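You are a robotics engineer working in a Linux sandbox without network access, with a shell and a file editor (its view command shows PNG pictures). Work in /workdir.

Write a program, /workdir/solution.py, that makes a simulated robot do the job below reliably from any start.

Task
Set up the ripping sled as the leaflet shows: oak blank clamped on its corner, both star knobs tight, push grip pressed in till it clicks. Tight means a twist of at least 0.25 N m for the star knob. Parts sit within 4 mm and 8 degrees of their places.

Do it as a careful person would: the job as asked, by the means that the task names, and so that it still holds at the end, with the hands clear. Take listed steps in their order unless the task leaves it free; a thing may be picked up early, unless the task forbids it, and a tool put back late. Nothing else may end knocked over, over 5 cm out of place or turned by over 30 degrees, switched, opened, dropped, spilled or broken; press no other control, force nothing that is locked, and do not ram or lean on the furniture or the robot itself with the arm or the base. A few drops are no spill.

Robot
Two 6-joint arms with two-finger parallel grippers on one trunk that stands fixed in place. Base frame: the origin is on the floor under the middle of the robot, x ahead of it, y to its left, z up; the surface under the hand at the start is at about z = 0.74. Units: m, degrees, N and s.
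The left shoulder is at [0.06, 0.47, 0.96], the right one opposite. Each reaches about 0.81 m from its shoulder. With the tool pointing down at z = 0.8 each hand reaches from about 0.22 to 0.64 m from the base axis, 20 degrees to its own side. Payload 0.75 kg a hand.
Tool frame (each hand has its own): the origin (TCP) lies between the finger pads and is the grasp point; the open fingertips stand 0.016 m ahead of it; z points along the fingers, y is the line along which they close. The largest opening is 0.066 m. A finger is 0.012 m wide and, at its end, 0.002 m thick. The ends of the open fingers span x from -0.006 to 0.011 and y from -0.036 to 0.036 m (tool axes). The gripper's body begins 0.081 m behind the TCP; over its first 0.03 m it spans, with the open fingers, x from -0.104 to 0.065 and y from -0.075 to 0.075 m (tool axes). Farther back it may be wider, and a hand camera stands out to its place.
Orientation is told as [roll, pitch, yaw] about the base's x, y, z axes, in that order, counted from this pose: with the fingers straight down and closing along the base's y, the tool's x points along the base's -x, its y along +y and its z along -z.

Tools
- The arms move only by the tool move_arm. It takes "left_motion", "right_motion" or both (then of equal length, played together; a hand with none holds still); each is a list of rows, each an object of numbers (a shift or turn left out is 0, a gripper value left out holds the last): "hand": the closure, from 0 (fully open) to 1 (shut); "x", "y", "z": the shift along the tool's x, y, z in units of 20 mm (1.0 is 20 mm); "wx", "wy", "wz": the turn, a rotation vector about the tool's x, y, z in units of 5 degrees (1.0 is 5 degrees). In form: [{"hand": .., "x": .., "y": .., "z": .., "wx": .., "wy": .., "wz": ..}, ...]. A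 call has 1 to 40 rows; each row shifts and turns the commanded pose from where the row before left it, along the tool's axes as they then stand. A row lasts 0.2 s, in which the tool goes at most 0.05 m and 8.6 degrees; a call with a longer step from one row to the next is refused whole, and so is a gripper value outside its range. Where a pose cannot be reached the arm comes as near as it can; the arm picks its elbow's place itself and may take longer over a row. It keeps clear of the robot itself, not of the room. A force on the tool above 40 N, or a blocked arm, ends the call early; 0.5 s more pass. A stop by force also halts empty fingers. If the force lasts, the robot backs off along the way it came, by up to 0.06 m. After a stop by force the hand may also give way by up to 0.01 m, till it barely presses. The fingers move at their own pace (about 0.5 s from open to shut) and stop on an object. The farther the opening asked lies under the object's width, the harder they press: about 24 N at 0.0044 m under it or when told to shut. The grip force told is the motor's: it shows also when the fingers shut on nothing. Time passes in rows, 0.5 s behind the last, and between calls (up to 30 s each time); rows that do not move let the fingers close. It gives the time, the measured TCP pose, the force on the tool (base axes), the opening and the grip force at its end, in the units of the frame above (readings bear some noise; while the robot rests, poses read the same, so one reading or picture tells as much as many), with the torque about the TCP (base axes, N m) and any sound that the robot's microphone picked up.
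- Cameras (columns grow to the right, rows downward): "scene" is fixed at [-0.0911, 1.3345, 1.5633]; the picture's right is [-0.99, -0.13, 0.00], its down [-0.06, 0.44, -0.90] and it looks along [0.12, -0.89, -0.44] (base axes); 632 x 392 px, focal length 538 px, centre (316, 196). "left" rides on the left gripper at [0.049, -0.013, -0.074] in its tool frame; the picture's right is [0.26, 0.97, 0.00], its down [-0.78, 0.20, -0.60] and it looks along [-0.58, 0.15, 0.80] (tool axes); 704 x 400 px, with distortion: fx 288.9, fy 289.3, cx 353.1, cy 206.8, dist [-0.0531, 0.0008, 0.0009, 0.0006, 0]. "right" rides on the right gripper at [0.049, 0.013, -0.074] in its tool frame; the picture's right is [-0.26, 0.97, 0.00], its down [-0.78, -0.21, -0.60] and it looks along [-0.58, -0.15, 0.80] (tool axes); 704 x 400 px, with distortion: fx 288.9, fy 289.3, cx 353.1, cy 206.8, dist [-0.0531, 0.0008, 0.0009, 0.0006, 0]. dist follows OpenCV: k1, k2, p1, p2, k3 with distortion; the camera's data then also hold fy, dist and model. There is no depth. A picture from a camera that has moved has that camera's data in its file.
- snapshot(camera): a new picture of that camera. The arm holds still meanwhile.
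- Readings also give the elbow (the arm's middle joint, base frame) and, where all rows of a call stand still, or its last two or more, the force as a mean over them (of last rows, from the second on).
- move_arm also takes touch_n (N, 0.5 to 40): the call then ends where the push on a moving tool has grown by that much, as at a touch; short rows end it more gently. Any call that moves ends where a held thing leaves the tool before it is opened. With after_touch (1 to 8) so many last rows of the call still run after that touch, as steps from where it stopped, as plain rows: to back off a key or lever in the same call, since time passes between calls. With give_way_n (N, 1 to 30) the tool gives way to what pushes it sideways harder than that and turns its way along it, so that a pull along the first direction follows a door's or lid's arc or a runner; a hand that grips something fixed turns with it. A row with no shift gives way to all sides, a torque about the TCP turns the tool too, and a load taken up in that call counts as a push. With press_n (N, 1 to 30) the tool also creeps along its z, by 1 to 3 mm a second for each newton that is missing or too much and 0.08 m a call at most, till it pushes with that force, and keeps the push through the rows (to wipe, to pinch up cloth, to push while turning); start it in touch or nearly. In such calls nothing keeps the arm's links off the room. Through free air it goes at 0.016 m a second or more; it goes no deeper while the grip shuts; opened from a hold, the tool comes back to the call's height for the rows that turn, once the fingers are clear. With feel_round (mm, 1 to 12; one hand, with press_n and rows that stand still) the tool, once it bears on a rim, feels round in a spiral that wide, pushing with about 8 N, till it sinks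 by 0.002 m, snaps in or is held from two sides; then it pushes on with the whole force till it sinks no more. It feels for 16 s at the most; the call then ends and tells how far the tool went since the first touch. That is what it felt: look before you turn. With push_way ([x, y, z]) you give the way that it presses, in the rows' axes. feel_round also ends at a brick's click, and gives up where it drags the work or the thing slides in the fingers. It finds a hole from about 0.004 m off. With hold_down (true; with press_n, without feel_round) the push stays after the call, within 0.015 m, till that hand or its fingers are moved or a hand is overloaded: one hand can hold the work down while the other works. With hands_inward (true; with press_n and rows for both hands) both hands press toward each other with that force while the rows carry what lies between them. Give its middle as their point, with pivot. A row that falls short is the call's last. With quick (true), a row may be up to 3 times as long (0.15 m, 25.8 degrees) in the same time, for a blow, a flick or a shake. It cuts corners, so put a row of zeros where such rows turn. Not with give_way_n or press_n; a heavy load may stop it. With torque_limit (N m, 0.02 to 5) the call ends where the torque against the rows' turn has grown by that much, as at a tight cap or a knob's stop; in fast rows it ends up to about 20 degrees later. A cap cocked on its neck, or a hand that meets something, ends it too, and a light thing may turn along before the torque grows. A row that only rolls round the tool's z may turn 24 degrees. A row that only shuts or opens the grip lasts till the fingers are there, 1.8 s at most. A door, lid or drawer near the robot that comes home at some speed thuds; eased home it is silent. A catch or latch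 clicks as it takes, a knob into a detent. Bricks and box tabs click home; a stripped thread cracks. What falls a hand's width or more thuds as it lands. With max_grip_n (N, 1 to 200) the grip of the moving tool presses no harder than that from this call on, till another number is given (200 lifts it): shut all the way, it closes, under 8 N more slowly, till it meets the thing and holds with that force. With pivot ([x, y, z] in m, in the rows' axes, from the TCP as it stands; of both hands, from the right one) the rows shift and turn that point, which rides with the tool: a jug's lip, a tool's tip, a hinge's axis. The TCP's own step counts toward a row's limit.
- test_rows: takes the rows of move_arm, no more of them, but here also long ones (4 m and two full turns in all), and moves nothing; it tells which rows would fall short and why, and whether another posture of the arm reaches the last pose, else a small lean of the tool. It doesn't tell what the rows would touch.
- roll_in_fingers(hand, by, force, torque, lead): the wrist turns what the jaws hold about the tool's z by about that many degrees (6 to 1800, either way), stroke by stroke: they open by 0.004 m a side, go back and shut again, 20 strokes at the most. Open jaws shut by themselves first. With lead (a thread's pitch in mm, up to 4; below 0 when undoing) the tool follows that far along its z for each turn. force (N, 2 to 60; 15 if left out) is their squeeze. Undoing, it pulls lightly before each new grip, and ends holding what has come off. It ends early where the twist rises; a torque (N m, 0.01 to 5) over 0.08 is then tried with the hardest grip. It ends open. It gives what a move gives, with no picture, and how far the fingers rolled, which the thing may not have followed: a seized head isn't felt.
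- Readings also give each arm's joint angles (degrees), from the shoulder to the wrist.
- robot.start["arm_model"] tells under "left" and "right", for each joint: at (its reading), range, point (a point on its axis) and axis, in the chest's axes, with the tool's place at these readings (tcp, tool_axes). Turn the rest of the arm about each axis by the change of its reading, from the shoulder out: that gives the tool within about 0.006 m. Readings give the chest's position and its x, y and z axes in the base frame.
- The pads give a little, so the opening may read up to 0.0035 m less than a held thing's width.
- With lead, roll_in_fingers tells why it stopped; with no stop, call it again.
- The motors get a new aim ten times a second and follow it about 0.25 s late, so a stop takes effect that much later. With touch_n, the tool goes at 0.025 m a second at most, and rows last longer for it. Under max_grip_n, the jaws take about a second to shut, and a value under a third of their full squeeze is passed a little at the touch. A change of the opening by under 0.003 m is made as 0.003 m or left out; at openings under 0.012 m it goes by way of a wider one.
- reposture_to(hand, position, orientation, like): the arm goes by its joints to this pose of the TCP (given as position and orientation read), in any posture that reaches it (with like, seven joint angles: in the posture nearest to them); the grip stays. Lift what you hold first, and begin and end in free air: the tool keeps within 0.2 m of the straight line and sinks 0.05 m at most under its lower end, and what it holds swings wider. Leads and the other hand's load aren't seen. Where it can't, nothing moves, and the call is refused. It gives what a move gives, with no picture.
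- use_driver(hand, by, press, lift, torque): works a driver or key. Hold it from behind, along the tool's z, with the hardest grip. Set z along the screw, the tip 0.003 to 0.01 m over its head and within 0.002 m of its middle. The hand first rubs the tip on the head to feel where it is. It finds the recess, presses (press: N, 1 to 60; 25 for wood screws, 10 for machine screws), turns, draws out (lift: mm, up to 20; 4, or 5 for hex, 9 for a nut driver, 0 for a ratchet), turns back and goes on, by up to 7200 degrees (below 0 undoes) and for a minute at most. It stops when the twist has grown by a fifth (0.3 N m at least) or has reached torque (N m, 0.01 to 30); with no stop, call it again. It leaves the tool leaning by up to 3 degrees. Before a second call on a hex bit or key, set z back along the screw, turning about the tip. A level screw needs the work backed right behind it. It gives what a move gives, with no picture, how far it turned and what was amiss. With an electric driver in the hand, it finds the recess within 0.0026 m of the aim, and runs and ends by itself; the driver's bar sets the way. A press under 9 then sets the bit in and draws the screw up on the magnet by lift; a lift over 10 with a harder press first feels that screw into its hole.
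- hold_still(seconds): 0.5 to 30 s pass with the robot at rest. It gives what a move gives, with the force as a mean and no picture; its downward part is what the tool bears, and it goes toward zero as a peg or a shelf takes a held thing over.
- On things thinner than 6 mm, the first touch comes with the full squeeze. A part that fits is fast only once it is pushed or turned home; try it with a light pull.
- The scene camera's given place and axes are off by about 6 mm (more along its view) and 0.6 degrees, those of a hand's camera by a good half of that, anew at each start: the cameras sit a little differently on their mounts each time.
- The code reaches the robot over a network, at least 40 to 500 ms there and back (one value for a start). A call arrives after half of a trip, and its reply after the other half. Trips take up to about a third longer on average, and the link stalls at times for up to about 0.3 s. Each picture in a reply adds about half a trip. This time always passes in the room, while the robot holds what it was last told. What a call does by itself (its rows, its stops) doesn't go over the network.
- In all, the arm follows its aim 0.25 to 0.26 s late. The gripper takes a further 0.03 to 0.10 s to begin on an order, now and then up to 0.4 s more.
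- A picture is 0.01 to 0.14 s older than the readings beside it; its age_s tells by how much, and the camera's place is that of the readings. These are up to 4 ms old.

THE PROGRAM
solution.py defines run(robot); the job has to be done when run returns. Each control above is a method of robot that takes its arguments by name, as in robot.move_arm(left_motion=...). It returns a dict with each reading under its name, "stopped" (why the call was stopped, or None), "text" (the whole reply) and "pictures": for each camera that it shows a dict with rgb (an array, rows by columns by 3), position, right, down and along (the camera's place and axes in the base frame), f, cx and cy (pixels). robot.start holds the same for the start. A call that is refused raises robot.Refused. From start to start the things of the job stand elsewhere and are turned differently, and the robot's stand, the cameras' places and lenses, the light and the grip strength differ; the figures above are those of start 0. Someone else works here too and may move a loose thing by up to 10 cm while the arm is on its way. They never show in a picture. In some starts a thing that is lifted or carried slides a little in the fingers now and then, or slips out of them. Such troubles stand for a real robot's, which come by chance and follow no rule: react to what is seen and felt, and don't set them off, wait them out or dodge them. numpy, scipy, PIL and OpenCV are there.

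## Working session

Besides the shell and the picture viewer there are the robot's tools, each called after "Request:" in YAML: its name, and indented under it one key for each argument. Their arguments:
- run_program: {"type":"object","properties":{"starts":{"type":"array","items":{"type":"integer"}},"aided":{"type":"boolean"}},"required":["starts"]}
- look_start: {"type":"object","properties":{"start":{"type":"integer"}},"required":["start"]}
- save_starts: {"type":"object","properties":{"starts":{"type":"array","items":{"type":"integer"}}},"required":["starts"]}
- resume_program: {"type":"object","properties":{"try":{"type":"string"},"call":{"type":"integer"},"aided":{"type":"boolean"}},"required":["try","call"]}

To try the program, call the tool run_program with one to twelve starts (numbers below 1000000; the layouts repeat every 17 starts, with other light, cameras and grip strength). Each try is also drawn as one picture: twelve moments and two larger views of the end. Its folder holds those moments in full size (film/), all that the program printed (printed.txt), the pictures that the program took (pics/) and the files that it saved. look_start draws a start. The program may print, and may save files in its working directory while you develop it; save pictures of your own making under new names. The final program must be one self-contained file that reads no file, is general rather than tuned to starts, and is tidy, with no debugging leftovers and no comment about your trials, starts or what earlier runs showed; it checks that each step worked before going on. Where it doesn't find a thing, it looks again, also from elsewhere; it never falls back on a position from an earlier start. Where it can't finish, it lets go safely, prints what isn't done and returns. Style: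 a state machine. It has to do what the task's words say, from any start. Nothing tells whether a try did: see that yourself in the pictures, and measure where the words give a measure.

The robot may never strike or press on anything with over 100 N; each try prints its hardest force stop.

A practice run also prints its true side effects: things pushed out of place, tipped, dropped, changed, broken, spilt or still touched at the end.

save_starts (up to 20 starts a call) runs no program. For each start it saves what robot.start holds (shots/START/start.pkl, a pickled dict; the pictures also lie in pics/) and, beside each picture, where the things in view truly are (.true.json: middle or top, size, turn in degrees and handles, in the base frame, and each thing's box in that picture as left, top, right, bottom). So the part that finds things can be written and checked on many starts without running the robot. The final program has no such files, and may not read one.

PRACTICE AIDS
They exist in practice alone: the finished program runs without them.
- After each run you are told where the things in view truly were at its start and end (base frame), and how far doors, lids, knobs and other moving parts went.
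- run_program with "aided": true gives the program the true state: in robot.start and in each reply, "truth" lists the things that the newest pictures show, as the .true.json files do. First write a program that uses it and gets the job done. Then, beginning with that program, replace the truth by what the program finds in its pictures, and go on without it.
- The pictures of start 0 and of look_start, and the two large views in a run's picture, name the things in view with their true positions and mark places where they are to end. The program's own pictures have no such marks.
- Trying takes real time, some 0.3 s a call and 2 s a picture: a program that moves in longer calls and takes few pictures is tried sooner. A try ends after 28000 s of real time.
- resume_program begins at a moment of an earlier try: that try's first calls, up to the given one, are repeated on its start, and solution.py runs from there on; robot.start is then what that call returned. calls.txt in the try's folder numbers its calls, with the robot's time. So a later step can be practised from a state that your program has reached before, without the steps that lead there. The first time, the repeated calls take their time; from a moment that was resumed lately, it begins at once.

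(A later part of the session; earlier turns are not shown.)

```bash
cd /workdir; cat src/a_geom.py src/b_shape.py src/c_view.py
```

```text
import functools
import itertools
import math

import cv2
import numpy as np
from scipy.spatial.transform import Rotation

MM = 0.001
DEG = math.pi / 180
UP = np.array([0.0, 0.0, 1.0])


# ---------------------------------------------------------------- rigid motions

def rot(vector):
    return cv2.Rodrigues(np.asarray(vector, float))[0]


def rot_x(a):
    c, s = math.cos(a), math.sin(a)
    return np.array([[1, 0, 0], [0, c, -s], [0, s, c]])


def rot_y(a):
    c, s = math.cos(a), math.sin(a)
    return np.array([[c, 0, s], [0, 1, 0], [-s, 0, c]])


def rot_z(a):
    c, s = math.cos(a), math.sin(a)
    return np.array([[c, -s, 0], [s, c, 0], [0, 0, 1]])


def rotvec(R):
    v = np.array([R[2, 1] - R[1, 2], R[0, 2] - R[2, 0], R[1, 0] - R[0, 1]]) / 2
    s, c = math.sqrt(v @ v), (R[0, 0] + R[1, 1] + R[2, 2] - 1) / 2
    if c < -0.9:
        return Rotation.from_matrix(R).as_rotvec()
    return v if s < 1e-9 else v * math.atan2(s, c) / s


def frame(R=None, p=(0, 0, 0)):
    T = np.eye(4)
    if R is not None:
        T[:3, :3] = R
    T[:3, 3] = p
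    return T


def shift(x=0.0, y=0.0, z=0.0):
    return frame(None, (x, y, z))


def inv(T):
    return frame(T[:3, :3].T, -T[:3, :3].T @ T[:3, 3])


def apply(T, points):
    return np.asarray(points, float) @ T[:3, :3].T + T[:3, 3]


def nudge(step):
    """The small motion given as three shifts and a rotation vector."""
    return frame(rot(step[3:]), step[:3])


def gap(A, B):
    """The small motion, in A's axes, that takes A to B."""
    D = inv(A) @ B
    return np.r_[D[:3, 3], rotvec(D[:3, :3])]


def skew(v):
    return np.array([[0, -v[2], v[1]], [v[2], 0, -v[0]], [-v[1], v[0], 0]])


def adjoint(T):
    """Maps a small motion from T's own axes into those that T is given in."""
    A = np.zeros((6, 6))
    A[:3, :3] = A[3:, 3:] = T[:3, :3]
    A[:3, 3:] = skew(T[:3, 3]) @ T[:3, :3]
    return A


def spread(*sigmas):
    """A covariance from three deviations in millimetres and three in degrees."""
    return np.diag((np.array(sigmas, float) * [MM, MM, MM, DEG, DEG, DEG]) ** 2)


def norm(v):
    return float(np.linalg.norm(v))


def unit(v):
    v = np.asarray(v, float)
    return v / np.maximum(np.linalg.norm(v, axis=-1, keepdims=True), 1e-12)


def wrap(a, period=2 * math.pi):
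    return (a + period / 2) % period - period / 2


def heading(v):
    return math.atan2(v[1], v[0])


def circle(count):
    return np.arange(count) * 2 * math.pi / count
from a_geom import *


# ---------------------------------------------------------------- shapes

def prism_planes(outline, z0, z1):
    """Half-spaces n.p <= d of an upright prism over a convex, anticlockwise outline."""
    a = np.asarray(outline, float)
    along = unit(np.roll(a, -1, 0) - a)
    n = np.c_[along[:, 1], -along[:, 0]]
    sides = np.c_[n, np.zeros(len(a)), (n * a).sum(1)]
    return np.vstack([sides, [0, 0, 1, z1], [0, 0, -1, -z0]])


def moved_planes(planes, pose):
    normals = planes[:, :3] @ pose[:3, :3].T
    return np.c_[normals, planes[:, 3] + normals @ pose[:3, 3]]


def rectangle(size_x, size_y, x=0.0, y=0.0):
    return np.array([[-1, -1], [1, -1], [1, 1], [-1, 1]]) * [size_x / 2, size_y / 2] + [x, y]


def polygon(radius, x=0.0, y=0.0, sides=12, turn=0.0):
    a = np.arange(sides) * 2 * math.pi / sides + turn
    return np.c_[x + radius * np.cos(a), y + radius * np.sin(a)]


def entry_exit(planes, starts, end):
    """The span of each segment from starts to end that lies within a convex solid."""
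    room = planes[:, 3] - starts @ planes[:, :3].T
    rate = room - (planes[:, 3] - planes[:, :3] @ end)
    rate[np.abs(rate) < 1e-12] = 1e-12
    t = room / rate
    return (np.maximum(np.where(rate < 0, t, -1).max(1), 0), np.minimum(np.where(rate > 0, t, 2).min(1), 1))


class Shape:
    """A rigid thing as its creases, its turned surfaces and its convex solids with their cavities."""

    def __init__(self, spacing=1.5 * MM):
        self.spacing = spacing
        self.points = np.zeros((0, 3))
        self.tangents = np.zeros((0, 3))
        self.turned = np.zeros((0, 6))
        self.solids = []

    def add(self, points, tangents):
        self.points = np.vstack([self.points, points])
        self.tangents = np.vstack([self.tangents, np.broadcast_to(tangents, points.shape)])

    def line(self, a, b):
        a, b = np.array(a, float), np.array(b, float)
        count = max(1, round(norm(b - a) / self.spacing) - 1)
        self.add(a + np.outer(np.arange(1, count + 1) / (count + 1), b - a), unit(b - a))

    def loop(self, outline, z):
        for a, b in zip(outline, np.roll(outline, -1, 0)):
            self.line([*a, z], [*b, z])

    def circle(self, radius, z, x=0.0, y=0.0):
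        count = max(20, round(2 * math.pi * radius / self.spacing))
        ring = polygon(1, sides=count)
        self.add(np.c_[ring * radius + [x, y], np.full(count, z)], np.c_[-ring[:, 1], ring[:, 0], np.zeros(count)])

    def cage(self, outline, z0, z1):
        self.loop(outline, z0)
        self.loop(outline, z1)
        for corner in outline:
            self.line([*corner, z0], [*corner, z1])

    def solid(self, planes, cavities=()):
        self.solids.append((planes, list(cavities)))

    def lathe(self, profile, x=0.0, y=0.0):
        """A turned surface; the profile lists (radius, height) going upward."""
        profile = np.asarray(profile, float)
        for a, b in zip(profile, profile[1:]):
            count = max(1, round(norm(b - a) / self.spacing))
            at = a + np.outer((np.arange(count) + 0.5) / count, b - a)
            along = unit(b - a)
            self.turned = np.vstack([self.turned, np.c_[at, np.tile([along[1], -along[0], x, y], (count, 1))]])

    def rod(self, radius, z0, z1, x=0.0, y=0.0, cavities=()):
        self.circle(radius, z0, x, y)
        self.circle(radius, z1, x, y)
        self.lathe([(radius, z0), (radius, z1)], x, y)
        self.solid(prism_planes(polygon(radius, x, y), z0, z1), cavities)

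    def join(self, other, pose, every):
        """Takes in another shape with one in so many of its points; a turned one has to stand upright."""
        self.add(apply(pose, other.points[::every]), other.tangents[::every] @ pose[:3, :3].T)
        self.turned = np.vstack([self.turned, other.turned[::every] + [0, pose[2, 3], 0, 0, *pose[:2, 3]]])
        for planes, cavities in other.solids:
            self.solid(moved_planes(planes, pose), [moved_planes(cavity, pose) for cavity in cavities])

    def cloud(self):
        """Points on all creases and turned surfaces."""
        r, z, _, _, x, y = self.turned[::2].T
        return np.vstack([self.points] + [np.c_[x + r * c, y + r * s, z] for c, s in polygon(1, sides=8)])

    def hides(self, points, eye):
        """Which of the points the shape hides from the eye."""
        hidden = np.zeros(len(points), bool)
        least = 0.7 * MM / np.linalg.norm(points - eye, axis=1)
        for planes, cavities in self.solids:
            t0, t1 = entry_exit(planes, points, eye)
            hit = np.flatnonzero((t1 - t0 > least) & ~hidden)
            for cavity in cavities:
                if len(hit):
                    c0, c1 = entry_exit(cavity, points[hit], eye)
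                    open_span = np.maximum(np.minimum(c1, t1[hit]) - np.maximum(c0, t0[hit]), 0)
                    hit = hit[t1[hit] - t0[hit] - open_span > least[hit]]
            hidden[hit] = True
        return hidden

    def outlines(self, eye):
        """The points and tangents of all creases and contours that face the eye."""
        r, z, nr, nz, x, y = self.turned.T
        reach = np.hypot(eye[0] - x, eye[1] - y)
        cosine = (nr * r - nz * (eye[2] - z)) / (nr * reach + 1e-12)
        ok = np.abs(cosine) < 0.98
        r, z, nr, nz, x, y = np.tile(self.turned[ok], (2, 1)).T
        half = np.arccos(cosine[ok])
        angle = np.arctan2(eye[1] - y, eye[0] - x) + np.r_[half, -half]
        c, s = np.cos(angle), np.sin(angle)
        contour = np.c_[x + r * c, y + r * s, z]
        points = np.vstack([self.points, contour])
        tangents = np.vstack([self.tangents, unit(np.cross(np.c_[nr * c, nr * s, nz], contour - eye))])
        seen = ~self.hides(points, eye)
        return points[seen], tangents[seen]
from b_shape import *


# ---------------------------------------------------------------- pictures

class View:
    """One picture of a hand camera, with its lens and the pixels that the fingers leave free."""

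    BINS = 8

    def __init__(self, picture):
        self.focal = np.array([picture["f"], picture.get("fy", picture["f"])], float)
        self.centre = np.array([picture["cx"], picture["cy"]], float)
        self.dist = np.array(picture.get("dist", np.zeros(5)), float)
        self.rgb = np.asarray(picture["rgb"], np.uint8)
        self.free = np.ones(self.rgb.shape[:2], np.uint8)
        self.fields, self.colours = {}, None

    @functools.lru_cache(8)
    def image(self):
        return cv2.GaussianBlur(self.rgb.astype(np.float32), (0, 0), 0.6)

    def pixels(self, points):
        z = np.maximum(points[..., 2], 1e-4)
        x, y = points[..., 0] / z, points[..., 1] / z
        r2 = np.minimum(x * x + y * y, 4.0)
        k1, k2, p1, p2, k3 = self.dist
        gain = 1 + r2 * (k1 + r2 * (k2 + r2 * k3))
        bent = [x * gain + 2 * p1 * x * y + p2 * (r2 + 2 * x * x), y * gain + p1 * (r2 + 2 * y * y) + 2 * p2 * x * y]
        return np.stack(bent, -1) * self.focal + self.centre

    def rays(self, pixels):
        K = np.array([[self.focal[0], 0, self.centre[0]], [0, self.focal[1], self.centre[1]], [0, 0, 1]])
        flat = cv2.undistortPointsIter(np.asarray(pixels, float).reshape(-1, 1, 2), K, self.dist, None, None,
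                                       (3, 30, 1e-9))[:, 0]
        return np.c_[flat, np.ones(len(flat))]

    def cell(self, pixels):
        """Rows and columns of the pixels, and whether they lie in the free part of the picture."""
        height, width = self.free.shape
        col, row = np.rint(np.clip(pixels[..., 0], 0, width - 1)), np.rint(np.clip(pixels[..., 1], 0, height - 1))
        col, row = col.astype(int), row.astype(int)
        return row, col, (col > 1) & (col < width - 2) & (row > 1) & (row < height - 2) & (self.free[row, col] > 0)

    def shows(self, pixels):
        return self.cell(pixels)[2]

    def edges(self):
        """How clear an edge each pixel lies on, and the direction of its normal."""
        smooth = cv2.GaussianBlur(self.image(), (0, 0), 0.8)
        level = 0.03 * smooth.mean(2) + 2
        gx, gy = cv2.Sobel(smooth, -1, 1, 0, scale=1 / 8), cv2.Sobel(smooth, -1, 0, 1, scale=1 / 8)
        xx, xy, yy = (gx * gx).mean(2), (gx * gy).mean(2), (gy * gy).mean(2)
        power = (xx + yy) / level ** 2
        return power / (power + 1) * cv2.erode(self.free, np.ones((3, 3), np.uint8)), 0.5 * np.arctan2(2 * xy, xx - yy)

    def field(self, blur):
        """For each direction of the normal, how near every other pixel lies to a clear edge."""
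        if blur not in self.fields:
            clear, angle = self.edges()
            disc = cv2.getStructuringElement(cv2.MORPH_ELLIPSE, (2 * (blur // 2) + 1,) * 2)
            layers = (np.float32(clear * np.cos(angle - k * math.pi / self.BINS) ** 12) for k in range(self.BINS))
            self.fields[blur] = np.uint8([255 * cv2.GaussianBlur(cv2.dilate(layer, disc), (0, 0), blur / 3)[::2, ::2]
                                          for layer in layers])
        return self.fields[blur]

    def colour(self):
        """Log red and log blue against green, less the grey table's, and log brightness less that around."""
        if self.colours is None:
            logs = np.log(cv2.GaussianBlur(self.image(), (0, 0), 1.0) + 8)
            tint, level = logs[..., ::2] - logs[..., 1:2], logs.mean(2)
            grey = tint[(self.free > 0) & (level > 4.2) & (np.abs(tint[..., 0]) < 0.16)
                        & (tint[..., 1] - tint[..., 0] > -0.2)]
            white = np.median(grey, axis=0) if len(grey) > 2000 else 0.02
            around = cv2.medianBlur(np.uint8(np.where(self.free > 0, level, 4.8) * 40), 91) / 40
            self.colours = np.dstack([tint - white, level - around]).astype(np.float16)
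        return self.colours.astype(np.float32)


def scan(view, shape, pose, motions, blur, most=160):
    """Scores the shape at pose @ motion for many small motions at once."""
    points, tangents = shape.outlines(inv(pose)[:3, 3])
    every = max(1, len(points) // most)
    points, tangents = points[::every], tangents[::every]
    poses = pose @ np.asarray(motions)
    turn = poses[:, :3, :3].transpose(0, 2, 1)
    seen = points @ turn + poses[:, None, :3, 3]
    at = view.pixels(seen)
    along = view.pixels(seen + 1e-4 * tangents @ turn) - at
    bins = np.rint(np.arctan2(along[..., 0], -along[..., 1]) * view.BINS / math.pi).astype(int) % view.BINS
    row, col, shown = view.cell(at)
    shown &= seen[..., 2] > 0.02
    return (view.field(blur)[bins, row // 2, col // 2] * shown).sum(1) / (255 * (shown.sum(1) + 0.1 * len(points) + 1e-9))


def peaks(scores, motions, count, apart):
    """The best motions that differ from each other by more than so many metres."""
    marks = np.asarray(motions)[:, :3] @ np.array([[0.03, 0, 0, 1], [0, 0.03, 0, 1]]).T
    scores, best = np.array(scores), []
    while len(best) < count and scores.max() > 0:
        k = int(scores.argmax())
        best.append(motions[k])
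        scores[np.abs(marks - marks[k]).max((1, 2)) < apart] = 0
    return best


def probe(view, shape, pose, reach, others):
    """Looks across the shape's outlines for edges: their offsets, their clearness, and how a motion shifts them."""
    points, tangents = shape.outlines(inv(pose)[:3, 3])
    seen = apply(pose, points)
    at = view.pixels(seen)
    ok = view.shows(at) & (seen[:, 2] > 0.02)
    for other, other_pose in others:
        back = inv(other_pose)
        ok[ok] = ~other.hides(apply(back, seen[ok]), back[:3, 3])
    if not ok.any():
        return np.zeros((0, 6)), np.zeros((0, 1)), np.zeros((0, 1))
    points, tangents, seen, at = points[ok], tangents[ok], seen[ok], at[ok]
    along = unit(view.pixels(seen + 1e-4 * tangents @ pose[:3, :3].T) - at)
    across = np.c_[along[:, 1], -along[:, 0]]
    rate = np.stack([((view.pixels(seen + 1e-5 * pose[:3, k]) - at) * across).sum(1) / 1e-5 for k in range(3)], 1)
    step = 0.5 if reach < 5 else 1.0
    offsets = np.arange(-reach - 1.0, reach + 1.01, step)
    line = at[:, None] + offsets[None, :, None] * across[:, None]
    profile = sum(cv2.remap(view.image(), (line + side * along[:, None]).astype(np.float32), None, cv2.INTER_CUBIC,
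                            borderMode=cv2.BORDER_REPLICATE) for side in (-1, 0, 1)) / 3
    slope = np.linalg.norm(profile[:, 2:] - profile[:, :-2], axis=2) / (2 * step * math.sqrt(3))
    slope *= view.shows(line[:, 1:-1])
    before, here, after = slope[:, :-2], slope[:, 1:-1], slope[:, 2:]
    peak = (here > before) & (here >= after) & (before > 0) & (after > 0)
    found = offsets[2:-2] + peak * step * 0.5 * (before - after) / np.minimum(before - 2 * here + after, -1e-6)
    power = (peak * here / (0.03 * profile[:, 2:-2].mean(2) + 2)) ** 2
    return np.c_[rate, np.cross(points, rate)], found, power / (1 + power)


class Match:
    """A shape laid over the edges of one picture or more: its pose, what they tell of it, and how well it fits."""

    def __init__(self, pose, info, score, count):
        self.pose, self.info, self.score, self.count = pose, info, score, count

    @property
    def merit(self):
        return self.score * self.count / (self.count + 15)

    @property
    def evidence(self):
        """How many more of its points lie on edges than would by chance."""
        return self.count * (self.score - 0.35)


def fit(sights, shape, prior, cov, widths=(4, 2, 1.2, 0.8), start=None):
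    """Fits the shape's pose to sights, each a view, its camera's pose and the (shape, pose) pairs in the way."""
    pose = prior if start is None else start
    stiffness = np.linalg.inv(cov)
    for width in widths:
        probes = []
        for view, camera, others in sights:
            back = inv(camera)
            probes.append(probe(view, shape, back @ pose, max(3, round(2.5 * width)),
                                [(other, back @ where) for other, where in others]))
        probes = [p for p in probes if len(p[0])]
        if not probes:
            return Match(prior, np.zeros((6, 6)), 0.0, 0)
        rate, found, clear = (np.vstack(part) for part in zip(*probes))
        step, pull = np.zeros(6), stiffness @ gap(pose, prior)
        for _ in range(5):
            weights = clear * np.exp(-0.5 * ((found - (rate @ step)[:, None]) / width) ** 2)
            total = weights.sum(1)
            trust = total / (total + 0.3) / (3 * width ** 2)
            info = rate.T @ (rate * trust[:, None])
            step = np.linalg.solve(info + stiffness, rate.T @ (trust * (weights * found).sum(1) / (total + 1e-9)) + pull)
        pose = pose @ nudge(step)
    return Match(pose, info, float(weights.max(1).mean()), len(rate))
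```

```bash
cd /workdir; cat src/d_hand.py src/e_parts.py
```

```text
from c_view import *


# ---------------------------------------------------------------- the gripper

OPEN = 0.0661
TIP = 0.016
TIP_X = 0.0036
PAD = np.array([TIP_X, 0, TIP - 4 * MM])
# A finger's corners in millimetres: x, distance out from its pad, z.
FINGER_EDGES = [((-1.3, -0.3, 16.0), (8.4, -0.3, 16.0)), ((-1.3, -0.3, 16.0), (-22.9, 6.0, -43.3)),
                ((8.4, 2.3, 16.0), (17.3, 21.4, -28.3)), ((2.4, 1.8, -1.7), (-12.8, 6.0, -43.3)),
                ((2.4, 1.8, -1.7), (9.5, 5.5, -38.3))]
FINGER_BLADE = [(-1.3, -0.3, 16), (8.4, -0.3, 16), (8.4, 2.3, 16), (-1.3, 2.3, 16), (19, 5, -34), (18.5, 24, -34),
                (-30, 8, -62), (-20, 30, -62), (16, 8, -62), (16, 34, -62)]
FINGER_ROOT = [(x, y, z) for y in (6, 28) for x, z in ((19, -34), (27, -42), (28, -51), (22, -58), (14, -70), (-10, -70))]


def on_fingers(corners, width):
    """The corners on both fingers at this opening, in the tool's frame."""
    points = np.array(corners, float) * MM + [0, width / 2, 0]
    return points, points * [1, -1, 1]


def finger_shape(width):
    shape = Shape(1.5 * MM)
    for edge in FINGER_EDGES:
        for a, b in on_fingers(edge, width):
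            shape.line(a, b)
    return shape


def free_pixels(view, mount, width):
    """Marks the pixels that the fingers don't cover."""
    free = np.ones(view.free.shape, np.uint8)
    share = np.linspace(0, 1, 9)[:, None, None, None]
    for corners in (FINGER_BLADE, FINGER_ROOT):
        for points in on_fingers(corners, width):
            seen = apply(inv(mount), (points[:, None] * share + points[None] * (1 - share)).reshape(-1, 3))
            seen = seen[np.hypot(seen[:, 0], seen[:, 1]) < 2 * seen[:, 2]]
            if len(seen):
                cv2.fillConvexPoly(free, cv2.convexHull(np.rint(view.pixels(seen)).astype(np.int32)), 0)
    return cv2.erode(free, np.ones((5, 5), np.uint8))


def find_mount(views, width, told):
    """Where the camera truly sits in the tool's frame, from the fingers' edges in its pictures."""
    shape = finger_shape(width)
    across, along = np.arange(-10, 10.1, 2) * MM, np.arange(-24, 24.1, 3) * MM
    motions = np.array([shift(*told[:3, :3] @ (x, y, z)) for x in across for y in across for z in along])
    scores = sum(scan(view, shape, inv(told), motions, 9, 100) for view in views)
    sights = [(view, told, []) for view in views]
    best = max((fit(sights, shape, np.eye(4), spread(8, 8, 8, 0.5, 0.5, 0.5), (5, 3, 2, 1.2, 0.8, 0.8), motion)
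                for motion in peaks(scores, motions, 5, 3 * MM)), key=lambda match: match.score)
    return inv(best.pose) @ told, best.score
from d_hand import *


# ---------------------------------------------------------------- the kit, in millimetres

def mm(*values):
    return np.array(values, float) * MM


def box_shape(size_x, size_y, height, x=0.0, cavities=(), spacing=1.5):
    shape = Shape(spacing * MM)
    outline = rectangle(*mm(size_x, size_y, x))
    shape.cage(outline, 0, height * MM)
    shape.solid(prism_planes(outline, 0, height * MM), cavities)
    return shape


def sled_shape():
    """The origin is the middle of the plate's top; the holes for posts and grip are on its +x side."""
    shape, cavities = Shape(3 * MM), []
    plate = rectangle(*mm(129, 300))
    shape.loop(plate, 0)
    shape.circle(*mm(6.05, 0, 38, 0))
    for side in (-1, 1):
        for size_x, size_y, y, depth in ((49.3, 37.3, 70, 8), (31.2, 17.2, 129, 14)):
            pocket = rectangle(*mm(size_x, size_y, -32, side * y))
            shape.loop(pocket, 0)
            shape.loop(pocket, -depth * MM)
            cavities.append(prism_planes(pocket, -depth * MM, 0.01))
        stud = mm(10, side * 70)
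        shape.circle(*mm(6.25, 0, 44, side * 70))
        shape.lathe([mm(3.95, 40), mm(3.95, 74)], *stud)
        shape.circle(*mm(3.1, 76), *stud)
        shape.solid(prism_planes(polygon(3.95 * MM, *stud), 0, 75.5 * MM))
    shape.solid(prism_planes(plate, -18 * MM, 0), cavities)
    return shape


def vee_shape():
    shape = Shape(1.5 * MM)
    profile = mm((-24, 0), (24, 0), (24, 29.8), (14, 29.8), (0, 15.8), (-14, 29.8), (-24, 29.8))
    for (x, z), (x0, z0) in zip(profile, np.roll(profile, 1, 0)):
        shape.line((x, -18 * MM, z), (x, 18 * MM, z))
        for y in mm(-18, 18):
            shape.line((x, y, z), (x0, y, z0))
    groove = np.array([[1, 0, -1, -15.8 * MM], [-1, 0, -1, -15.8 * MM]]) / math.sqrt(2)
    shape.solid(prism_planes(rectangle(*mm(48, 36)), 0, 29.8 * MM), [groove])
    return shape


def post_shape():
    shape = Shape(1.2 * MM)
    shape.rod(*mm(5.7, 0, 13))
    shape.rod(*mm(11, 13, 62))
    shape.lathe(mm((3.95, 62), (3.95, 73)))
    shape.circle(*mm(3.95, 62))
    shape.circle(*mm(2.55, 74.8))
    shape.solid(prism_planes(polygon(3.95 * MM), *mm(62, 74)))
    return shape


def grip_shape():
    shape = Shape(1.2 * MM)
    profile = mm((12.2, 12.8), (11.4, 19), (9.4, 24), (9.3, 37), (10.8, 44), (14.3, 50), (16.6, 55), (17.4, 60),
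                 (17.2, 65), (16.4, 69), (14.5, 72), (9.6, 75.3), (4, 77.3))
    shape.rod(*mm(5.95, 0, 12.8))
    shape.circle(*profile[0])
    shape.lathe(profile)
    for radius, z0, z1 in ((11.6, 12.8, 18), (9, 18, 74), (13.8, 50, 71.5), (16.2, 55, 68.5)):
        shape.solid(prism_planes(polygon(radius * MM), *mm(z0, z1)))
    return shape


def bar_shape():
    """The origin lies under the stud's hole; the hole for the heel post's pin is on its +x side."""
    shape = box_shape(100.3, 23.8, 15.9, -4)
    for x in (0, 34):
        shape.circle(*mm(4.95, 15.9, x))
    return shape


def washer_shape():
    shape = Shape(1.0 * MM)
    shape.circle(*mm(12.1, 2))
    shape.circle(*mm(4.5, 2))
    shape.solid(prism_planes(polygon(11.8 * MM), 0, 1.8 * MM))
    return shape


def knob_shape():
    """A lobe points along x."""
    shape = Shape(1.2 * MM)
    angle = np.arange(96) * 2 * math.pi / 96
    for mean, z in ((16.75, 23), (18.3, 12.8)):
        radius = mean + 1.57 * np.cos(6 * angle)
        rim = np.c_[radius * np.cos(angle), radius * np.sin(angle), np.full(96, z)] * MM
        shape.add(rim, unit(np.roll(rim, -1, 0) - np.roll(rim, 1, 0)))
    shape.circle(*mm(6.4, 23))
    shape.circle(*mm(4.4, 23))
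    shape.rod(*mm(9.7, 0, 12.8))
    shape.solid(prism_planes(polygon(19 * MM, sides=6), *mm(13.3, 22.8)))
    return shape


def blank_shape():
    """The origin is the blank's middle; it is long along y."""
    shape = Shape(2.5 * MM)
    outline = rectangle(*mm(29.2, 238.3))
    shape.cage(outline, *mm(-14.6, 14.6))
    shape.solid(prism_planes(outline, *mm(-14.6, 14.6)))
    return shape


def rack_shape():
    shape = box_shape(176, 36, 18, spacing=2.5)
    for x in (-65, 65):
        shape.circle(*mm(6.5, 18, x))
    return shape


def rail_shape():
    """The holder of the washers: a flat foot with a ridge along it."""
    shape = box_shape(90, 40, 4, spacing=2)
    ridge = rectangle(*mm(90, 8))
    shape.loop(ridge, 12 * MM)
    shape.solid(prism_planes(ridge, 0, 12 * MM))
    return shape


def rest(height, about_x=0, about_y=0):
    return frame(rot_y(about_y * DEG) @ rot_x(about_x * DEG), (0, 0, height * MM))


class Kind:
    """One kind of thing.

    tint: its log red and log blue against green, beside the table's; rests: the ways it can lie, the usual one
    first; turns: how many turns about its z leave it the same; flips: the same for turns about its x or y;
    pinches: where the fingers may take it: the point between the pads, their axis, the width there, a demerit;
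    leans: it may well lie askew; rim: the fingers can take it all round, though it doesn't look the same.
    """

    def __init__(self, name, shape, tint, rests, turns, flips=(1, 1), pinches=(), count=1, leans=False, rim=False):
        self.name, self.shape, self.tint, self.rests, self.turns = name, shape, tint, rests, turns
        self.pinches, self.count, self.leans, self.round = pinches, count, leans, turns > 12
        self.cloud = shape.cloud()
        self.middle = np.round((self.cloud.min(0) + self.cloud.max(0)) / 2, 5)
        self.radius = float(np.linalg.norm(self.cloud - self.middle, axis=1).max())
        self.alike = np.array([shift(*self.middle) @ frame(rot_z(a) @ rot_y(b) @ rot_x(c)) @ shift(*-self.middle)
                               for a in circle(turns) for b in circle(flips[1]) for c in circle(flips[0])])
        self.as_good = np.array([frame(rot_z(a)) for a in circle(24)]) if rim else self.alike

    def lying(self, pose):
        """The number of the rest that this pose comes nearest to."""
        return int(np.argmax([((way @ self.alike)[:, 2, :3] @ pose[2, :3]).max() for way in self.rests]))


SLED = Kind("sled", sled_shape(), (0.12, -0.27), [rest(21)], 1)
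RACK = Kind("rack", rack_shape(), (0.16, -0.26), [rest(0)], 2)
RAIL = Kind("washer rail", rail_shape(), (0.17, -0.28), [rest(0)], 2)
VEE = Kind("vee block", vee_shape(), (0.28, -0.21), [rest(0), rest(24, 0, 90), rest(18, 90), rest(29.8, 180)], 2,
           count=2, pinches=[((0, 0, 15), "y", 36, 0), ((15, 0, 19), "y", 36, 2), ((0, 0, 17), "x", 48, 0.3)])
STOP = Kind("end stop", box_shape(29.4, 15.4, 51.7), (0.74, -0.23), [rest(0), rest(7.7, 90), rest(14.7, 0, 90)], 2, (2, 1),
            count=2, pinches=[((0, 0, z), axis, width, (z - 26) / 20) for z in (26, 35, 44) for axis, width in (("y", 16), ("x", 30))])
GRIP = Kind("push grip", grip_shape(), (0.28, -0.2), [rest(10.1, 0, 83)], 24,
            leans=True, pinches=[((0, 0, 21), "y", 21.6, 0), ((0, 0, 29), "y", 18.8, 0), ((0, 0, 61), "y", 34.8, 1)])
POST = Kind("heel post", post_shape(), (0.23, -0.33), [rest(0), rest(11, 0, 90)], 24,
            count=2, pinches=[((0, 0, z), "y", 22, (z - 28) / 20) for z in (28, 40, 52)])
BLANK = Kind("blank", blank_shape(), (0.21, -0.38), [rest(15)], 2, (1, 4),
             pinches=[((0, y, 0), "x", 30, y / 12) for y in (0, 22)])
BAR = Kind("clamp bar", bar_shape(), (0.7, -0.07), [rest(0), rest(11.9, 90)], 1, (2, 1),
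           count=2, pinches=[((x, 0, 8.5), "y", 24, abs(x) / 25) for x in (0, 17, -22)] + [((-20, 0, 8), "z", 16, 2)])
WASHER = Kind("washer", washer_shape(), None, [rest(0), rest(5, 0, 38)], 24, (2, 1),
              count=2, leans=True, pinches=[((0, 0, 1), "y", 24, 0), ((0, 0, 3), "y", 24, 1), ((0, 0, 5), "y", 24, 4)])
KNOB = Kind("star knob", knob_shape(), (0, 0), [rest(0), rest(8.4, 0, 60), rest(23, 180)], 6,
            count=2, rim=True, pinches=[((0, 0, 18), "y", 38.5, 0)])
KINDS = [RACK, RAIL, BLANK, BAR, VEE, STOP, POST, GRIP, KNOB, WASHER]
```

```bash
cd /workdir; cat src/f_arm.py src/g_space.py
```

```text
from e_parts import *


# ---------------------------------------------------------------- the arms

UPPER_ARM = (0.05955, 0.3)
FOREARM = 0.3
HAND = 0.2
CRANK = math.atan2(*UPPER_ARM)
DOWN = np.diag([-1.0, 1.0, -1.0])
JOINTS = [0, 1, 3, 4, 5, 6]
# How far an arm may truly be from its readings: its stand's shift and tilt, its joints' zeros, its camera's seat.
ARM_ERRORS = np.r_[mm(6, 6, 3), np.array([0.4, 0.4, 1.5, 1, 1, 4, 2, 4]) * DEG, mm(0.6, 0.6, 0.6), [0.15 * DEG] * 3]
# The joints' stiffness in N m per radian, and the lag at which each one breaks away from its friction.
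STIFFNESS = np.array([67, 230, 223, 37, 63, 7.5])
FRICTION = np.array([0.25, 0.9, 0.4, 0.25, 0.2, 0.35]) * DEG
LOG = dict(calls=[], pics=[], count=0, text=[])  #dev
U6 = np.array([MM, MM, MM, DEG, DEG, DEG])  #dev
np.set_printoptions(precision=1, suppress=True, linewidth=200)  #dev
def say(*words):  #dev
    LOG["text"].append(f"[{LOG['count']}] " + " ".join(f"{w:.2f}" if isinstance(w, float) else str(w) for w in words))  #dev
def shown(tag, *items):  #dev
    LOG["pics"][-1]["tag"] = tag; LOG["pics"][-1]["items"] += [(k.name, p) for k, p in items]  #dev
def note_call(arm, tag, options):  #dev
    LOG["calls"].append(dict(n=LOG["count"], tag=tag, side=arm.side, aim=arm.aim, q=arm.q, sag=arm.sag(arm.q), pose=arm.pose(), reply={k: v for k, v in arm.link.reply.items() if k not in ("pictures", "text", "truth")}, options=options))  #dev


class Trouble(Exception):
    """A step that didn't work out."""


def spin(axis, angles):
    """Turns about the y (1) or z (2) axis, one matrix for each angle."""
    R = np.zeros(np.shape(angles) + (3, 3))
    a, b = (2, 0) if axis == 1 else (0, 1)
    R[..., axis, axis] = 1
    R[..., a, a] = R[..., b, b] = np.cos(angles)
    R[..., b, a] = np.sin(angles)
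    R[..., a, b] = -np.sin(angles)
    return R


class Link:
    """The line to the robot. Each reply tells both arms where they are."""

    def __init__(self, robot):
        self.robot, self.reply, self.heard = robot, robot.start, ""
        self.arms = [Arm(self, side) for side in ("left", "right")]

    def call(self, name, **arguments):
        try:
            self.reply = getattr(self.robot, name)(**arguments)
        except self.robot.Refused as refusal:
            raise Trouble(f"{name} was refused: {refusal}") from refusal
        LOG["count"] += 1; LOG["clock"] = self.reply.get("clock", LOG.get("clock", 0))  #dev
        self.heard += str(self.reply.get("heard") or "")
        if self.reply.get("heard"): say("   HEARD", self.reply["heard"])  #dev
        for arm in self.arms:
            arm.note(self.reply)
        return self.reply


class Arm:
    """One arm: where it reads, where it was told to be, and how far its readings are from the truth."""

    def __init__(self, link, side):
        self.link, self.side, self.readings = link, side, {}
        start, model = link.reply, link.reply["arm_model"][side]
        self.sign = math.copysign(1, model["axis"][0][2])
        self.shoulder = np.array(start["chest position"]) + model["point"][1]
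        self.limits = np.radians(np.array(model["range"])[JOINTS])
        self.errors = np.zeros(len(ARM_ERRORS))
        self.note(start)
        picture = start["pictures"][side]
        axes = Rotation.from_matrix(np.array([picture["right"], picture["down"], picture["along"]]).T).as_matrix()
        self.seat = inv(self.chain(self.q)) @ frame(axes, picture["position"])
        self.aim, self.hand = self.q.copy(), 0.0

    def note(self, reply):
        self.readings.update({key.split("_", 1)[1]: value for key, value in reply.items() if key.startswith(self.side + "_")})
        turn = Rotation.from_euler("xyz", self.readings["orientation"], degrees=True).as_matrix() @ DOWN
        self.q = self.solve(frame(turn, self.readings["position"]))[0]
        self.width = float(self.readings["width"])
        if reply.get("stopped"):
            self.aim = self.q.copy()

    def chain(self, q):
        """The tool's pose at these joint angles, as the robot reckons it."""
        q = np.asarray(q)
        upper = spin(2, self.sign * q[..., 0]) @ spin(1, q[..., 1])
        fore = upper @ spin(1, q[..., 2])
        tool = fore @ spin(2, self.sign * q[..., 3]) @ spin(1, q[..., 4]) @ spin(2, self.sign * q[..., 5])
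        T = np.zeros(q.shape[:-1] + (4, 4))
        T[..., :3, :3], T[..., 3, 3] = tool, 1
        T[..., :3, 3] = self.shoulder + upper @ [UPPER_ARM[0], 0, UPPER_ARM[1]] + FOREARM * fore[..., 2] + HAND * tool[..., 2]
        return T

    def solve(self, T):
        """The joint angles for a pose as the robot reckons it, and the reach to spare in metres."""
        wrist = T[..., :3, 3] - HAND * T[..., :3, 2] - self.shoulder
        out, far, upper = np.hypot(wrist[..., 0], wrist[..., 1]), np.linalg.norm(wrist, axis=-1), math.hypot(*UPPER_ARM)
        bend = np.arccos(np.clip((far ** 2 - upper ** 2 - FOREARM ** 2) / (2 * upper * FOREARM), -1, 1))
        lift = np.arctan2(out, wrist[..., 2]) - np.arctan2(FOREARM * np.sin(bend), upper + FOREARM * np.cos(bend)) - CRANK
        swing = np.arctan2(wrist[..., 1], wrist[..., 0])
        M = np.swapaxes(spin(2, swing) @ spin(1, lift + bend + CRANK), -1, -2) @ T[..., :3, :3]
        q = [self.sign * swing, lift, bend + CRANK, self.sign * np.arctan2(M[..., 1, 2], M[..., 0, 2]),
             np.arccos(np.clip(M[..., 2, 2], -1, 1)), self.sign * np.arctan2(M[..., 2, 1], -M[..., 2, 0])]
        return np.stack(q, -1), upper + FOREARM - far

    def stand(self, errors):
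        return shift(*self.shoulder) @ nudge(np.r_[errors[:5], 0]) @ shift(*-self.shoulder)

    def pose(self, q=None, errors=None):
        """The tool's true pose."""
        errors = self.errors if errors is None else errors
        return self.stand(errors) @ self.chain((self.q if q is None else q) + errors[5:11])

    def camera(self, q=None, errors=None):
        errors = self.errors if errors is None else errors
        return self.pose(q, errors) @ self.seat @ nudge(errors[11:])

    def joints(self, T):
        """The readings at which the tool truly has this pose, and the reach to spare."""
        q, spare = self.solve(inv(self.stand(self.errors)) @ T)
        return q - self.errors[5:11], spare

    def room(self, q):
        """How far these joint angles keep from their limits and from the wrist's dead point."""
        left = np.minimum(q - self.limits[:, 0], self.limits[:, 1] - q)
        return np.minimum((left * [1, 5, 1, 1, 1, 1]).min(-1), q[..., 4])

    def sag(self, q):
        """How far the soft joints hang beyond their aim under the arm's weight."""
        hand = math.sin(q[1] + q[2] + q[4])
        return np.array([0, 1.1 + 0.5 * hand, 0.4, 0, 0.5 * hand - 0.1, 0]) * DEG

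    def sync(self):
        """Sets the commanded pose anew, so that the arm stays where it is and pushes on nothing."""
        aim = self.q - self.sag(self.q)
        T = self.chain(aim)
        angles = Rotation.from_matrix(T[:3, :3] @ DOWN).as_euler("xyz", degrees=True)
        try:
            if not self.link.call("reposture_to", hand=self.side, position=T[:3, 3].tolist(), orientation=angles.tolist(),
                                  like=np.insert(np.degrees(aim), 2, 0).tolist())["stopped"]:
                self.aim = aim
        except Trouble:
            say("   SYNC REFUSED")  #dev
            self.play(self.route([aim], 0.01))
        note_call(self, "sync", {})  #dev

    def play(self, aims, hand=None, **options):
        """Sends one row for each set of joint angles. Only a call with options may be stopped; it tells if it was."""
        self.hand = self.hand if hand is None else float(np.clip(hand, 0, 1))
        for first in range(0, len(aims), 40):
            chunk = list(aims[first:first + 40])
            poses = self.chain(np.array([self.aim] + chunk))
            steps = [gap(a, b) / [0.02, 0.02, 0.02, 5 * DEG, 5 * DEG, 5 * DEG] for a, b in zip(poses, poses[1:])]
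            rows = [dict(zip(("x", "y", "z", "wx", "wy", "wz"), step.tolist()), hand=self.hand) for step in steps]
            stopped = self.link.call("move_arm", **{self.side + "_motion": rows}, **options)["stopped"]
            if not stopped:
                self.aim = np.array(chunk[-1])
            note_call(self, __import__("sys")._getframe(1).f_code.co_name, options)  #dev
            if stopped and not options:
                raise Trouble(stopped)
            if stopped:
                return True
        return False

    def route(self, corners, pace):
        """Joint angles through the corners from the present aim, at so many metres a row at most, eased at both ends."""
        corners = np.array([self.aim] + list(corners))
        fine = np.vstack([corners[:1]] + [np.linspace(a, b, 25)[1:] for a, b in zip(corners, corners[1:])])
        poses = self.chain(fine)
        moved = np.linalg.norm(np.diff(poses[:, :3, 3], axis=0), axis=1)
        turned = np.linalg.norm(np.diff(poses[:, :3, :3], axis=0), axis=(1, 2)) / math.sqrt(2)
        turned = np.maximum(turned, 0.7 * np.abs(np.diff(fine, axis=0)).max(1))
        rows = np.r_[0, np.cumsum(np.maximum(moved / pace, turned / min(7.5 * DEG, pace / 0.08)) + 1e-9)]
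        count = math.ceil(rows[-1] + 0.5) + 1
        speeds = np.minimum(np.minimum(np.arange(count) + 0.5, count - np.arange(count) - 0.5) / 1.5, 1)
        while rows[-1] > speeds.sum():
            speeds = np.insert(speeds, len(speeds) // 2, 1)
        at = np.cumsum(speeds) / speeds.sum() * rows[-1]
        return list(np.stack([np.interp(at, rows, joint) for joint in fine.T], 1))

    def slack(self):
        """How far each joint's aim is ahead of it, apart from its sag."""
        return self.aim - self.q + self.sag(self.q)

    def take_up(self, slack, step):
        """The slack at which the joints follow this step at once."""
        way = np.sign(step)
        return slack + way * np.maximum(0.8 * FRICTION - way * slack, 0) * np.minimum(np.abs(step) / (0.2 * DEG), 1)

    def load(self, force, point, q):
        """The lag that lets each joint bear its share of a push straight down at a point of the tool."""
        return self.jacobian(point, q)[:, 2] * -force / STIFFNESS

    def move(self, *corners, pace=0.035):
        """Goes through these joint readings, allowing for sag and friction."""
        aims = [q - self.sag(q) + self.take_up(0, q - last) for last, q in zip((self.q,) + corners, corners)]
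        self.play(self.route(aims, pace))

    def follow(self, poses, pace, force=0, **options):
        """Goes through poses that lie close together, each joint taking up its friction as it sets off."""
        q, aims, most = self.q, [], FRICTION + 0.4 * DEG
        slack = np.clip(self.slack() - self.load(force, PAD, q), -most, most)
        for goal in self.joints(np.array(poses))[0]:
            if np.abs(goal - q).max() > 0.6:
                raise Trouble("the wrist would swing round")
            slack = self.take_up(slack, goal - q)
            aims += [end - self.sag(end) + slack + self.load(force, PAD, end) for end in (q, goal)]
            q = goal
        return self.play(self.route(aims, pace), **options)

    def glide(self, goal, pace=0.012, **options):
        """Goes to a pose in a straight line."""
        start = self.pose()
        way = gap(start, goal)
        count = int(max(norm(way[:3]) / 0.015, norm(way[3:]) / 0.1)) + 1
        return self.follow([start @ nudge(way * (k + 1) / count) for k in range(count)], pace, **options)

    def step(self, change):
        """Moves the joints by a little; those that aren't to move keep their slack."""
        slack = self.take_up(np.clip(self.slack(), -2.5 * FRICTION, 2.5 * FRICTION), change)
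        self.play(self.route([self.q - self.sag(self.q) + slack + change], 0.02))

    def settle(self, goal, point, across, height, tries=7, short=0.0):
        """Edges a point of the tool toward where it is at the goal, to within so much.

        With short, it stays so far above the goal, on the line along which the shoulder alone would lower it.
        """
        down = self.jacobian(point, self.q)[1] if short else UP

        def miss(q):
            pose = self.pose(q)
            left = apply(goal, point) - apply(pose, point)
            return np.r_[left[:2] - down[:2] / down[2] * left[2], left[2] + short, rotvec(goal[:3, :3] @ pose[:3, :3].T)]

        weights = 1 / np.r_[mm(0.3, 0.3, 0.3 * height / across), np.radians([0.8, 0.8, 0.5])]
        for _ in range(tries):
            left = miss(self.q)
            if norm(left[:2]) < across and abs(left[2]) < height and norm(left[3:]) < 1.5 * DEG:
                break
            rate = np.array([left - miss(self.q + 1e-4 * joint) for joint in np.eye(6)]).T / 1e-4
            freedom = np.radians([0.25, 0.1 if abs(left[2]) < 5 * MM else 1, 0.4, 1.5, 1.5, 2])
            self.step(np.linalg.lstsq(np.vstack([rate * weights[:, None], np.diag(1 / freedom)]),
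                                      np.r_[left * weights, np.zeros(6)], rcond=None)[0].clip(-2 * DEG, 2 * DEG))
        say("   settled", miss(self.q) / U6, _)  #dev

    def drop(self, metres):
        """Lowers the hand by the shoulder alone."""
        self.step(np.eye(6)[1] * metres / -self.jacobian(PAD, self.q)[1, 2])

    def is_held(self, point):
        """Whether something keeps a point of the tool from swinging aside."""
        middle, places = self.q - self.sag(self.q), []
        for swing in np.radians([1.4, -1.4, 0]):
            self.play(self.route([middle + np.eye(6)[0] * swing], 0.008))
            places.append(apply(self.pose(), point))
        say("   tug", (places[0] - places[2]) / MM, (places[1] - places[2]) / MM)  #dev
        return norm(places[0] - places[1]) < 2.5 * MM

    def jacobian(self, point, q):
        """For each joint, how a point of the tool shifts as it moves."""
        moved = self.pose(q + 1e-5 * np.eye(7, 6)) @ np.r_[point, 1]
        return (moved[:6, :3] - moved[6, :3]) / 1e-5

    def bear(self, force, point):
        """Leans straight down with a point of the tool."""
        friction = 0.8 * FRICTION * np.tanh(self.jacobian(point, self.q)[:, 2] / -0.05)
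        aim = self.q - self.sag(self.q) + self.load(force, point, self.q) + friction
        self.play(self.route([aim], 0.008) + [aim])

    def feel(self, force, radius):
        """Presses straight down and feels round for a hole, within so many millimetres."""
        self.play([self.aim] * 3, press_n=force, push_way=(-self.pose()[2, :3]).tolist(), feel_round=radius)
        say("   felt:", str(self.link.reply["stopped"])[:110])  #dev
        self.sync()

    def grip(self, width):
        self.play([self.aim] * 3, hand=1 - width / OPEN)


class Sight:
    """A picture together with the readings at which it was taken."""

    def __init__(self, arm, picture):
        self.arm, self.q, self.width = arm, arm.q.copy(), arm.width
        self.view = View(picture)

    def mask(self):
        self.view.free, self.view.fields = free_pixels(self.view, self.arm.seat, self.width), {}
        return self

    def unmask(self):
        self.view.free, self.view.fields = np.ones_like(self.view.free), {}
        return self

    @property
    def camera(self):
        return self.arm.camera(self.q)


class Gauge:
    """A Kalman filter over both arms' errors and the sled's pose, fed with sightings of the sled."""

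    SCATTER = spread(0.25, 0.25, 0.25, 0.06, 0.06, 0.06)

    def __init__(self, arms, sled):
        self.arms, self.origin = list(arms), sled
        self.first = np.diag(np.r_[ARM_ERRORS, ARM_ERRORS, mm(50, 50, 10), 0.1 * DEG, 0.1 * DEG, 15 * DEG] ** 2)
        self.cov = self.first.copy()
        self.set(np.zeros(len(self.cov)))

    def set(self, state):
        self.state = state
        self.sled = self.origin @ nudge(state[-6:])
        for arm in self.arms:
            arm.errors = state[self.part(arm)]

    def pose(self):
        return self.sled

    def part(self, arm):
        first = self.arms.index(arm) * len(ARM_ERRORS)
        return slice(first, first + len(ARM_ERRORS))

    def predict(self, arm, q):
        """The sled's pose in the camera's frame, and how it changes with the state."""
        def seen(state):
            return inv(arm.camera(q, state[self.part(arm)])) @ self.origin @ nudge(state[-6:])

        pose, size = seen(self.state), len(self.state)
        rate = np.zeros((6, size))
        for k in [*range(size)[self.part(arm)], *range(size - 6, size)]:
            rate[:, k] = gap(pose, seen(self.state + 1e-5 * np.eye(size)[k])) / 1e-5
        return pose, rate

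    def doubt(self, sight):
        rate = self.predict(sight.arm, sight.q)[1]
        return rate @ self.cov @ rate.T + self.SCATTER

    def learn(self, sightings, afresh=False):
        """Takes in (arm, readings, sled's pose in the camera's frame, information on it) for some pictures."""
        before = np.zeros(len(self.state)) if afresh else self.state
        for _ in range(4 if afresh else 1):
            info = np.linalg.inv(self.first if afresh else self.cov)
            pull = info @ (before - self.state)
            for arm, q, seen, told in sightings:
                pose, rate = self.predict(arm, q)
                weight = told @ np.linalg.inv(np.eye(6) + self.SCATTER @ told)
                info, pull = info + rate.T @ weight @ rate, pull + rate.T @ weight @ gap(pose, seen)
            self.set(self.state + np.linalg.solve(info, pull))
        self.cov = np.linalg.inv(info)

    def anchor(self):
        """From now on all places are told in the frame in which the sled is where it now seems to be."""
        self.cov = self.cov - self.cov[:, -6:] @ np.linalg.solve(self.cov[-6:, -6:] + 1e-10 * np.eye(6), self.cov[-6:])

    def move(self, pose):
        """The sled has been moved to this pose on the table."""
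        self.set(np.r_[self.state[:-6], self.state[-6:] + gap(self.sled, pose) * [1, 1, 0, 0, 0, 1]])
        self.loosen(5 * MM, 2 * DEG)

    def loosen(self, metres, angle):
        """Allows for the sled having been moved on the table."""
        self.cov[-6:, -6:] += np.diag([metres ** 2, metres ** 2, 0, 0, 0, angle ** 2])
from f_arm import *


# ---------------------------------------------------------------- free space

GRIPPER_BOXES = [((-25, 25), (-75, 75), (-108, -81)), ((25, 66), (-30, 30), (-100, -68)),
                 ((-106, -25), (-24, 24), (-150, -98)), ((-30, 30), (-32, 32), (-215, -108))]
# A finger's sections: z, then its span in x and its span out from the pad.
FINGER_SECTIONS = np.array([(16, -1.3, 8.4, 0, 2.3), (-34, -19.5, 19, 5, 24), (-50, -25, 28, 6.5, 28), (-81, -25, 22, 8, 32)])


def skin(spans, spacing):
    """Points on the faces of a box."""
    axes = [np.linspace(a, b, max(2, round((b - a) / spacing) + 1)) for a, b in spans]
    grid = np.stack(np.meshgrid(*axes), -1).reshape(-1, 3)
    return grid[np.isclose(grid[:, :, None], np.array(spans)[None]).any((1, 2))]


def finger_skin():
    """Points all over a finger, in millimetres; toward its root they keep a margin round it."""
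    rings = []
    for z in np.r_[16, 12, 8:-76:-6]:
        x0, x1, y0, y1 = (np.interp(-z, -FINGER_SECTIONS[:, 0], column) for column in FINGER_SECTIONS[:, 1:].T)
        margin = np.interp(-z, (-12, 30), (0, 2.5))
        ring = skin(((x0 - margin, x1 + margin), (y0, y1 + margin), (z - 100, z + 100)), 5.5)
        rings.append(ring[ring[:, 2] == np.unique(ring[:, 2])[1]] * [1, 1, 0] + [0, 0, z])
    return np.vstack(rings)


def gripper_shape():
    """The gripper and its nearly shut fingers, with room to spare."""
    shape = Shape(20 * MM)
    for x, y, z in np.array(GRIPPER_BOXES + [((-25, 28), (-40, 40), (-81, -20)), ((-5, 10), (-18, 18), (-20, 6))]) * MM:
        outline = rectangle(np.ptp(x) + 0.02, np.ptp(y) + 0.02, x.mean(), y.mean())
        shape.cage(outline, z[0] - 0.01, z[1] + 0.01)
        shape.solid(prism_planes(outline, z[0] - 0.01, z[1] + 0.01))
    return shape


GRIPPER = gripper_shape()
BODY_SKIN = np.vstack([skin(spans, 13) for spans in GRIPPER_BOXES]) * MM
BODY_MARGIN = 5 * MM
FINGER_SKIN = finger_skin()


def solid_tops(planes, x, y):
    """How high a convex solid reaches over these spots; minus infinity beside it."""
    room = planes[:, 3] - x[..., None] * planes[:, 0] - y[..., None] * planes[:, 1]
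    slope = np.where(np.abs(planes[:, 2]) < 1e-6, 1e-6, planes[:, 2])
    top = np.where(slope > 0, room / slope, np.inf).min(-1)
    bottom = np.where(slope < 0, room / slope, -np.inf).max(-1)
    return np.where(top > bottom, top, -np.inf)


class Space:
    """How far any point is from the table and from what stands on it."""

    CELL = 2.5 * MM
    LAYER = 3 * MM
    CORNER = np.array([0.0, -0.8])
    X, Y = np.meshgrid(np.arange(400) * CELL + CORNER[0], np.arange(640) * CELL + CORNER[1], indexing="ij")
    FAR = 0.04

    def __init__(self, table, clutter, bare, bodies):
        self.table = table
        self.heights = clutter.copy()
        for shape, pose in bodies:
            self.stamp(self.heights, shape, shift(z=-table) @ pose)
        self.open = cv2.distanceTransform(np.uint8(bare & (self.heights < MM)), cv2.DIST_L2, 3) * self.CELL
        self.levels = np.r_[np.arange(40) * self.LAYER, 0.12 + np.arange(16) * 4 * self.LAYER]
        self.distance = np.empty((len(self.levels),) + self.X.shape, np.float16)
        below = np.zeros(self.X.shape, np.float32)
        for k, level in enumerate(self.levels):
            beside = cv2.distanceTransform((self.heights < level).astype(np.uint8), cv2.DIST_L2, 3) * self.CELL
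            rise = level - self.levels[max(k - 1, 0)]
            below = np.minimum(np.minimum(np.maximum(beside - self.CELL / 2, 0), below + rise), self.FAR)
            self.distance[k] = below

    @classmethod
    def cells(cls, points):
        index = np.rint((points[..., :2] - cls.CORNER) / cls.CELL).astype(np.intp)
        return np.clip(index[..., 0], 0, cls.X.shape[0] - 1), np.clip(index[..., 1], 0, cls.X.shape[1] - 1)

    @classmethod
    def stamp(cls, heights, shape, pose):
        rows, cols = cls.cells(apply(pose, shape.cloud()))
        area = np.s_[max(rows.min() - 8, 0):rows.max() + 9, max(cols.min() - 8, 0):cols.max() + 9]
        for planes, _ in shape.solids:
            placed = moved_planes(planes, pose)
            placed[:, 3] += 0.6 * MM * (1 - np.abs(placed[:, 2]))
            heights[area] = np.maximum(heights[area], solid_tops(placed, cls.X[area], cls.Y[area]))

    def clear(self, poses, points):
        """For each pose, the least distance of these points of it from anything; below zero within something."""
        where = np.float32(points) @ np.float32(poses[..., :3, :3]).swapaxes(-1, -2) + np.float32(poses[..., None, :3, 3])
        rows, cols = self.cells(where)
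        z = where[..., 2] - self.table
        layer = np.clip(np.searchsorted(self.levels, z) - 1, 0, len(self.levels) - 1)
        over = z - self.heights[rows, cols]
        return np.minimum(self.distance[layer, rows, cols] + self.LAYER / 2, over).min(-1)

    def room(self, poses, points):
        """For each pose, how much bare table there is all round under these points of it."""
        return self.open[self.cells(points @ poses[:, :3, :3].swapaxes(1, 2) + poses[:, None, :3, 3])].min(1)

    def gripper(self, poses, width):
        """The fingers' clearance, or what the body's counts for, whose place is less sure."""
        fingers = self.clear(poses, np.vstack(on_fingers(FINGER_SKIN, width)))
        return np.minimum(fingers, 0.6 * (self.clear(poses, BODY_SKIN) - BODY_MARGIN))
```

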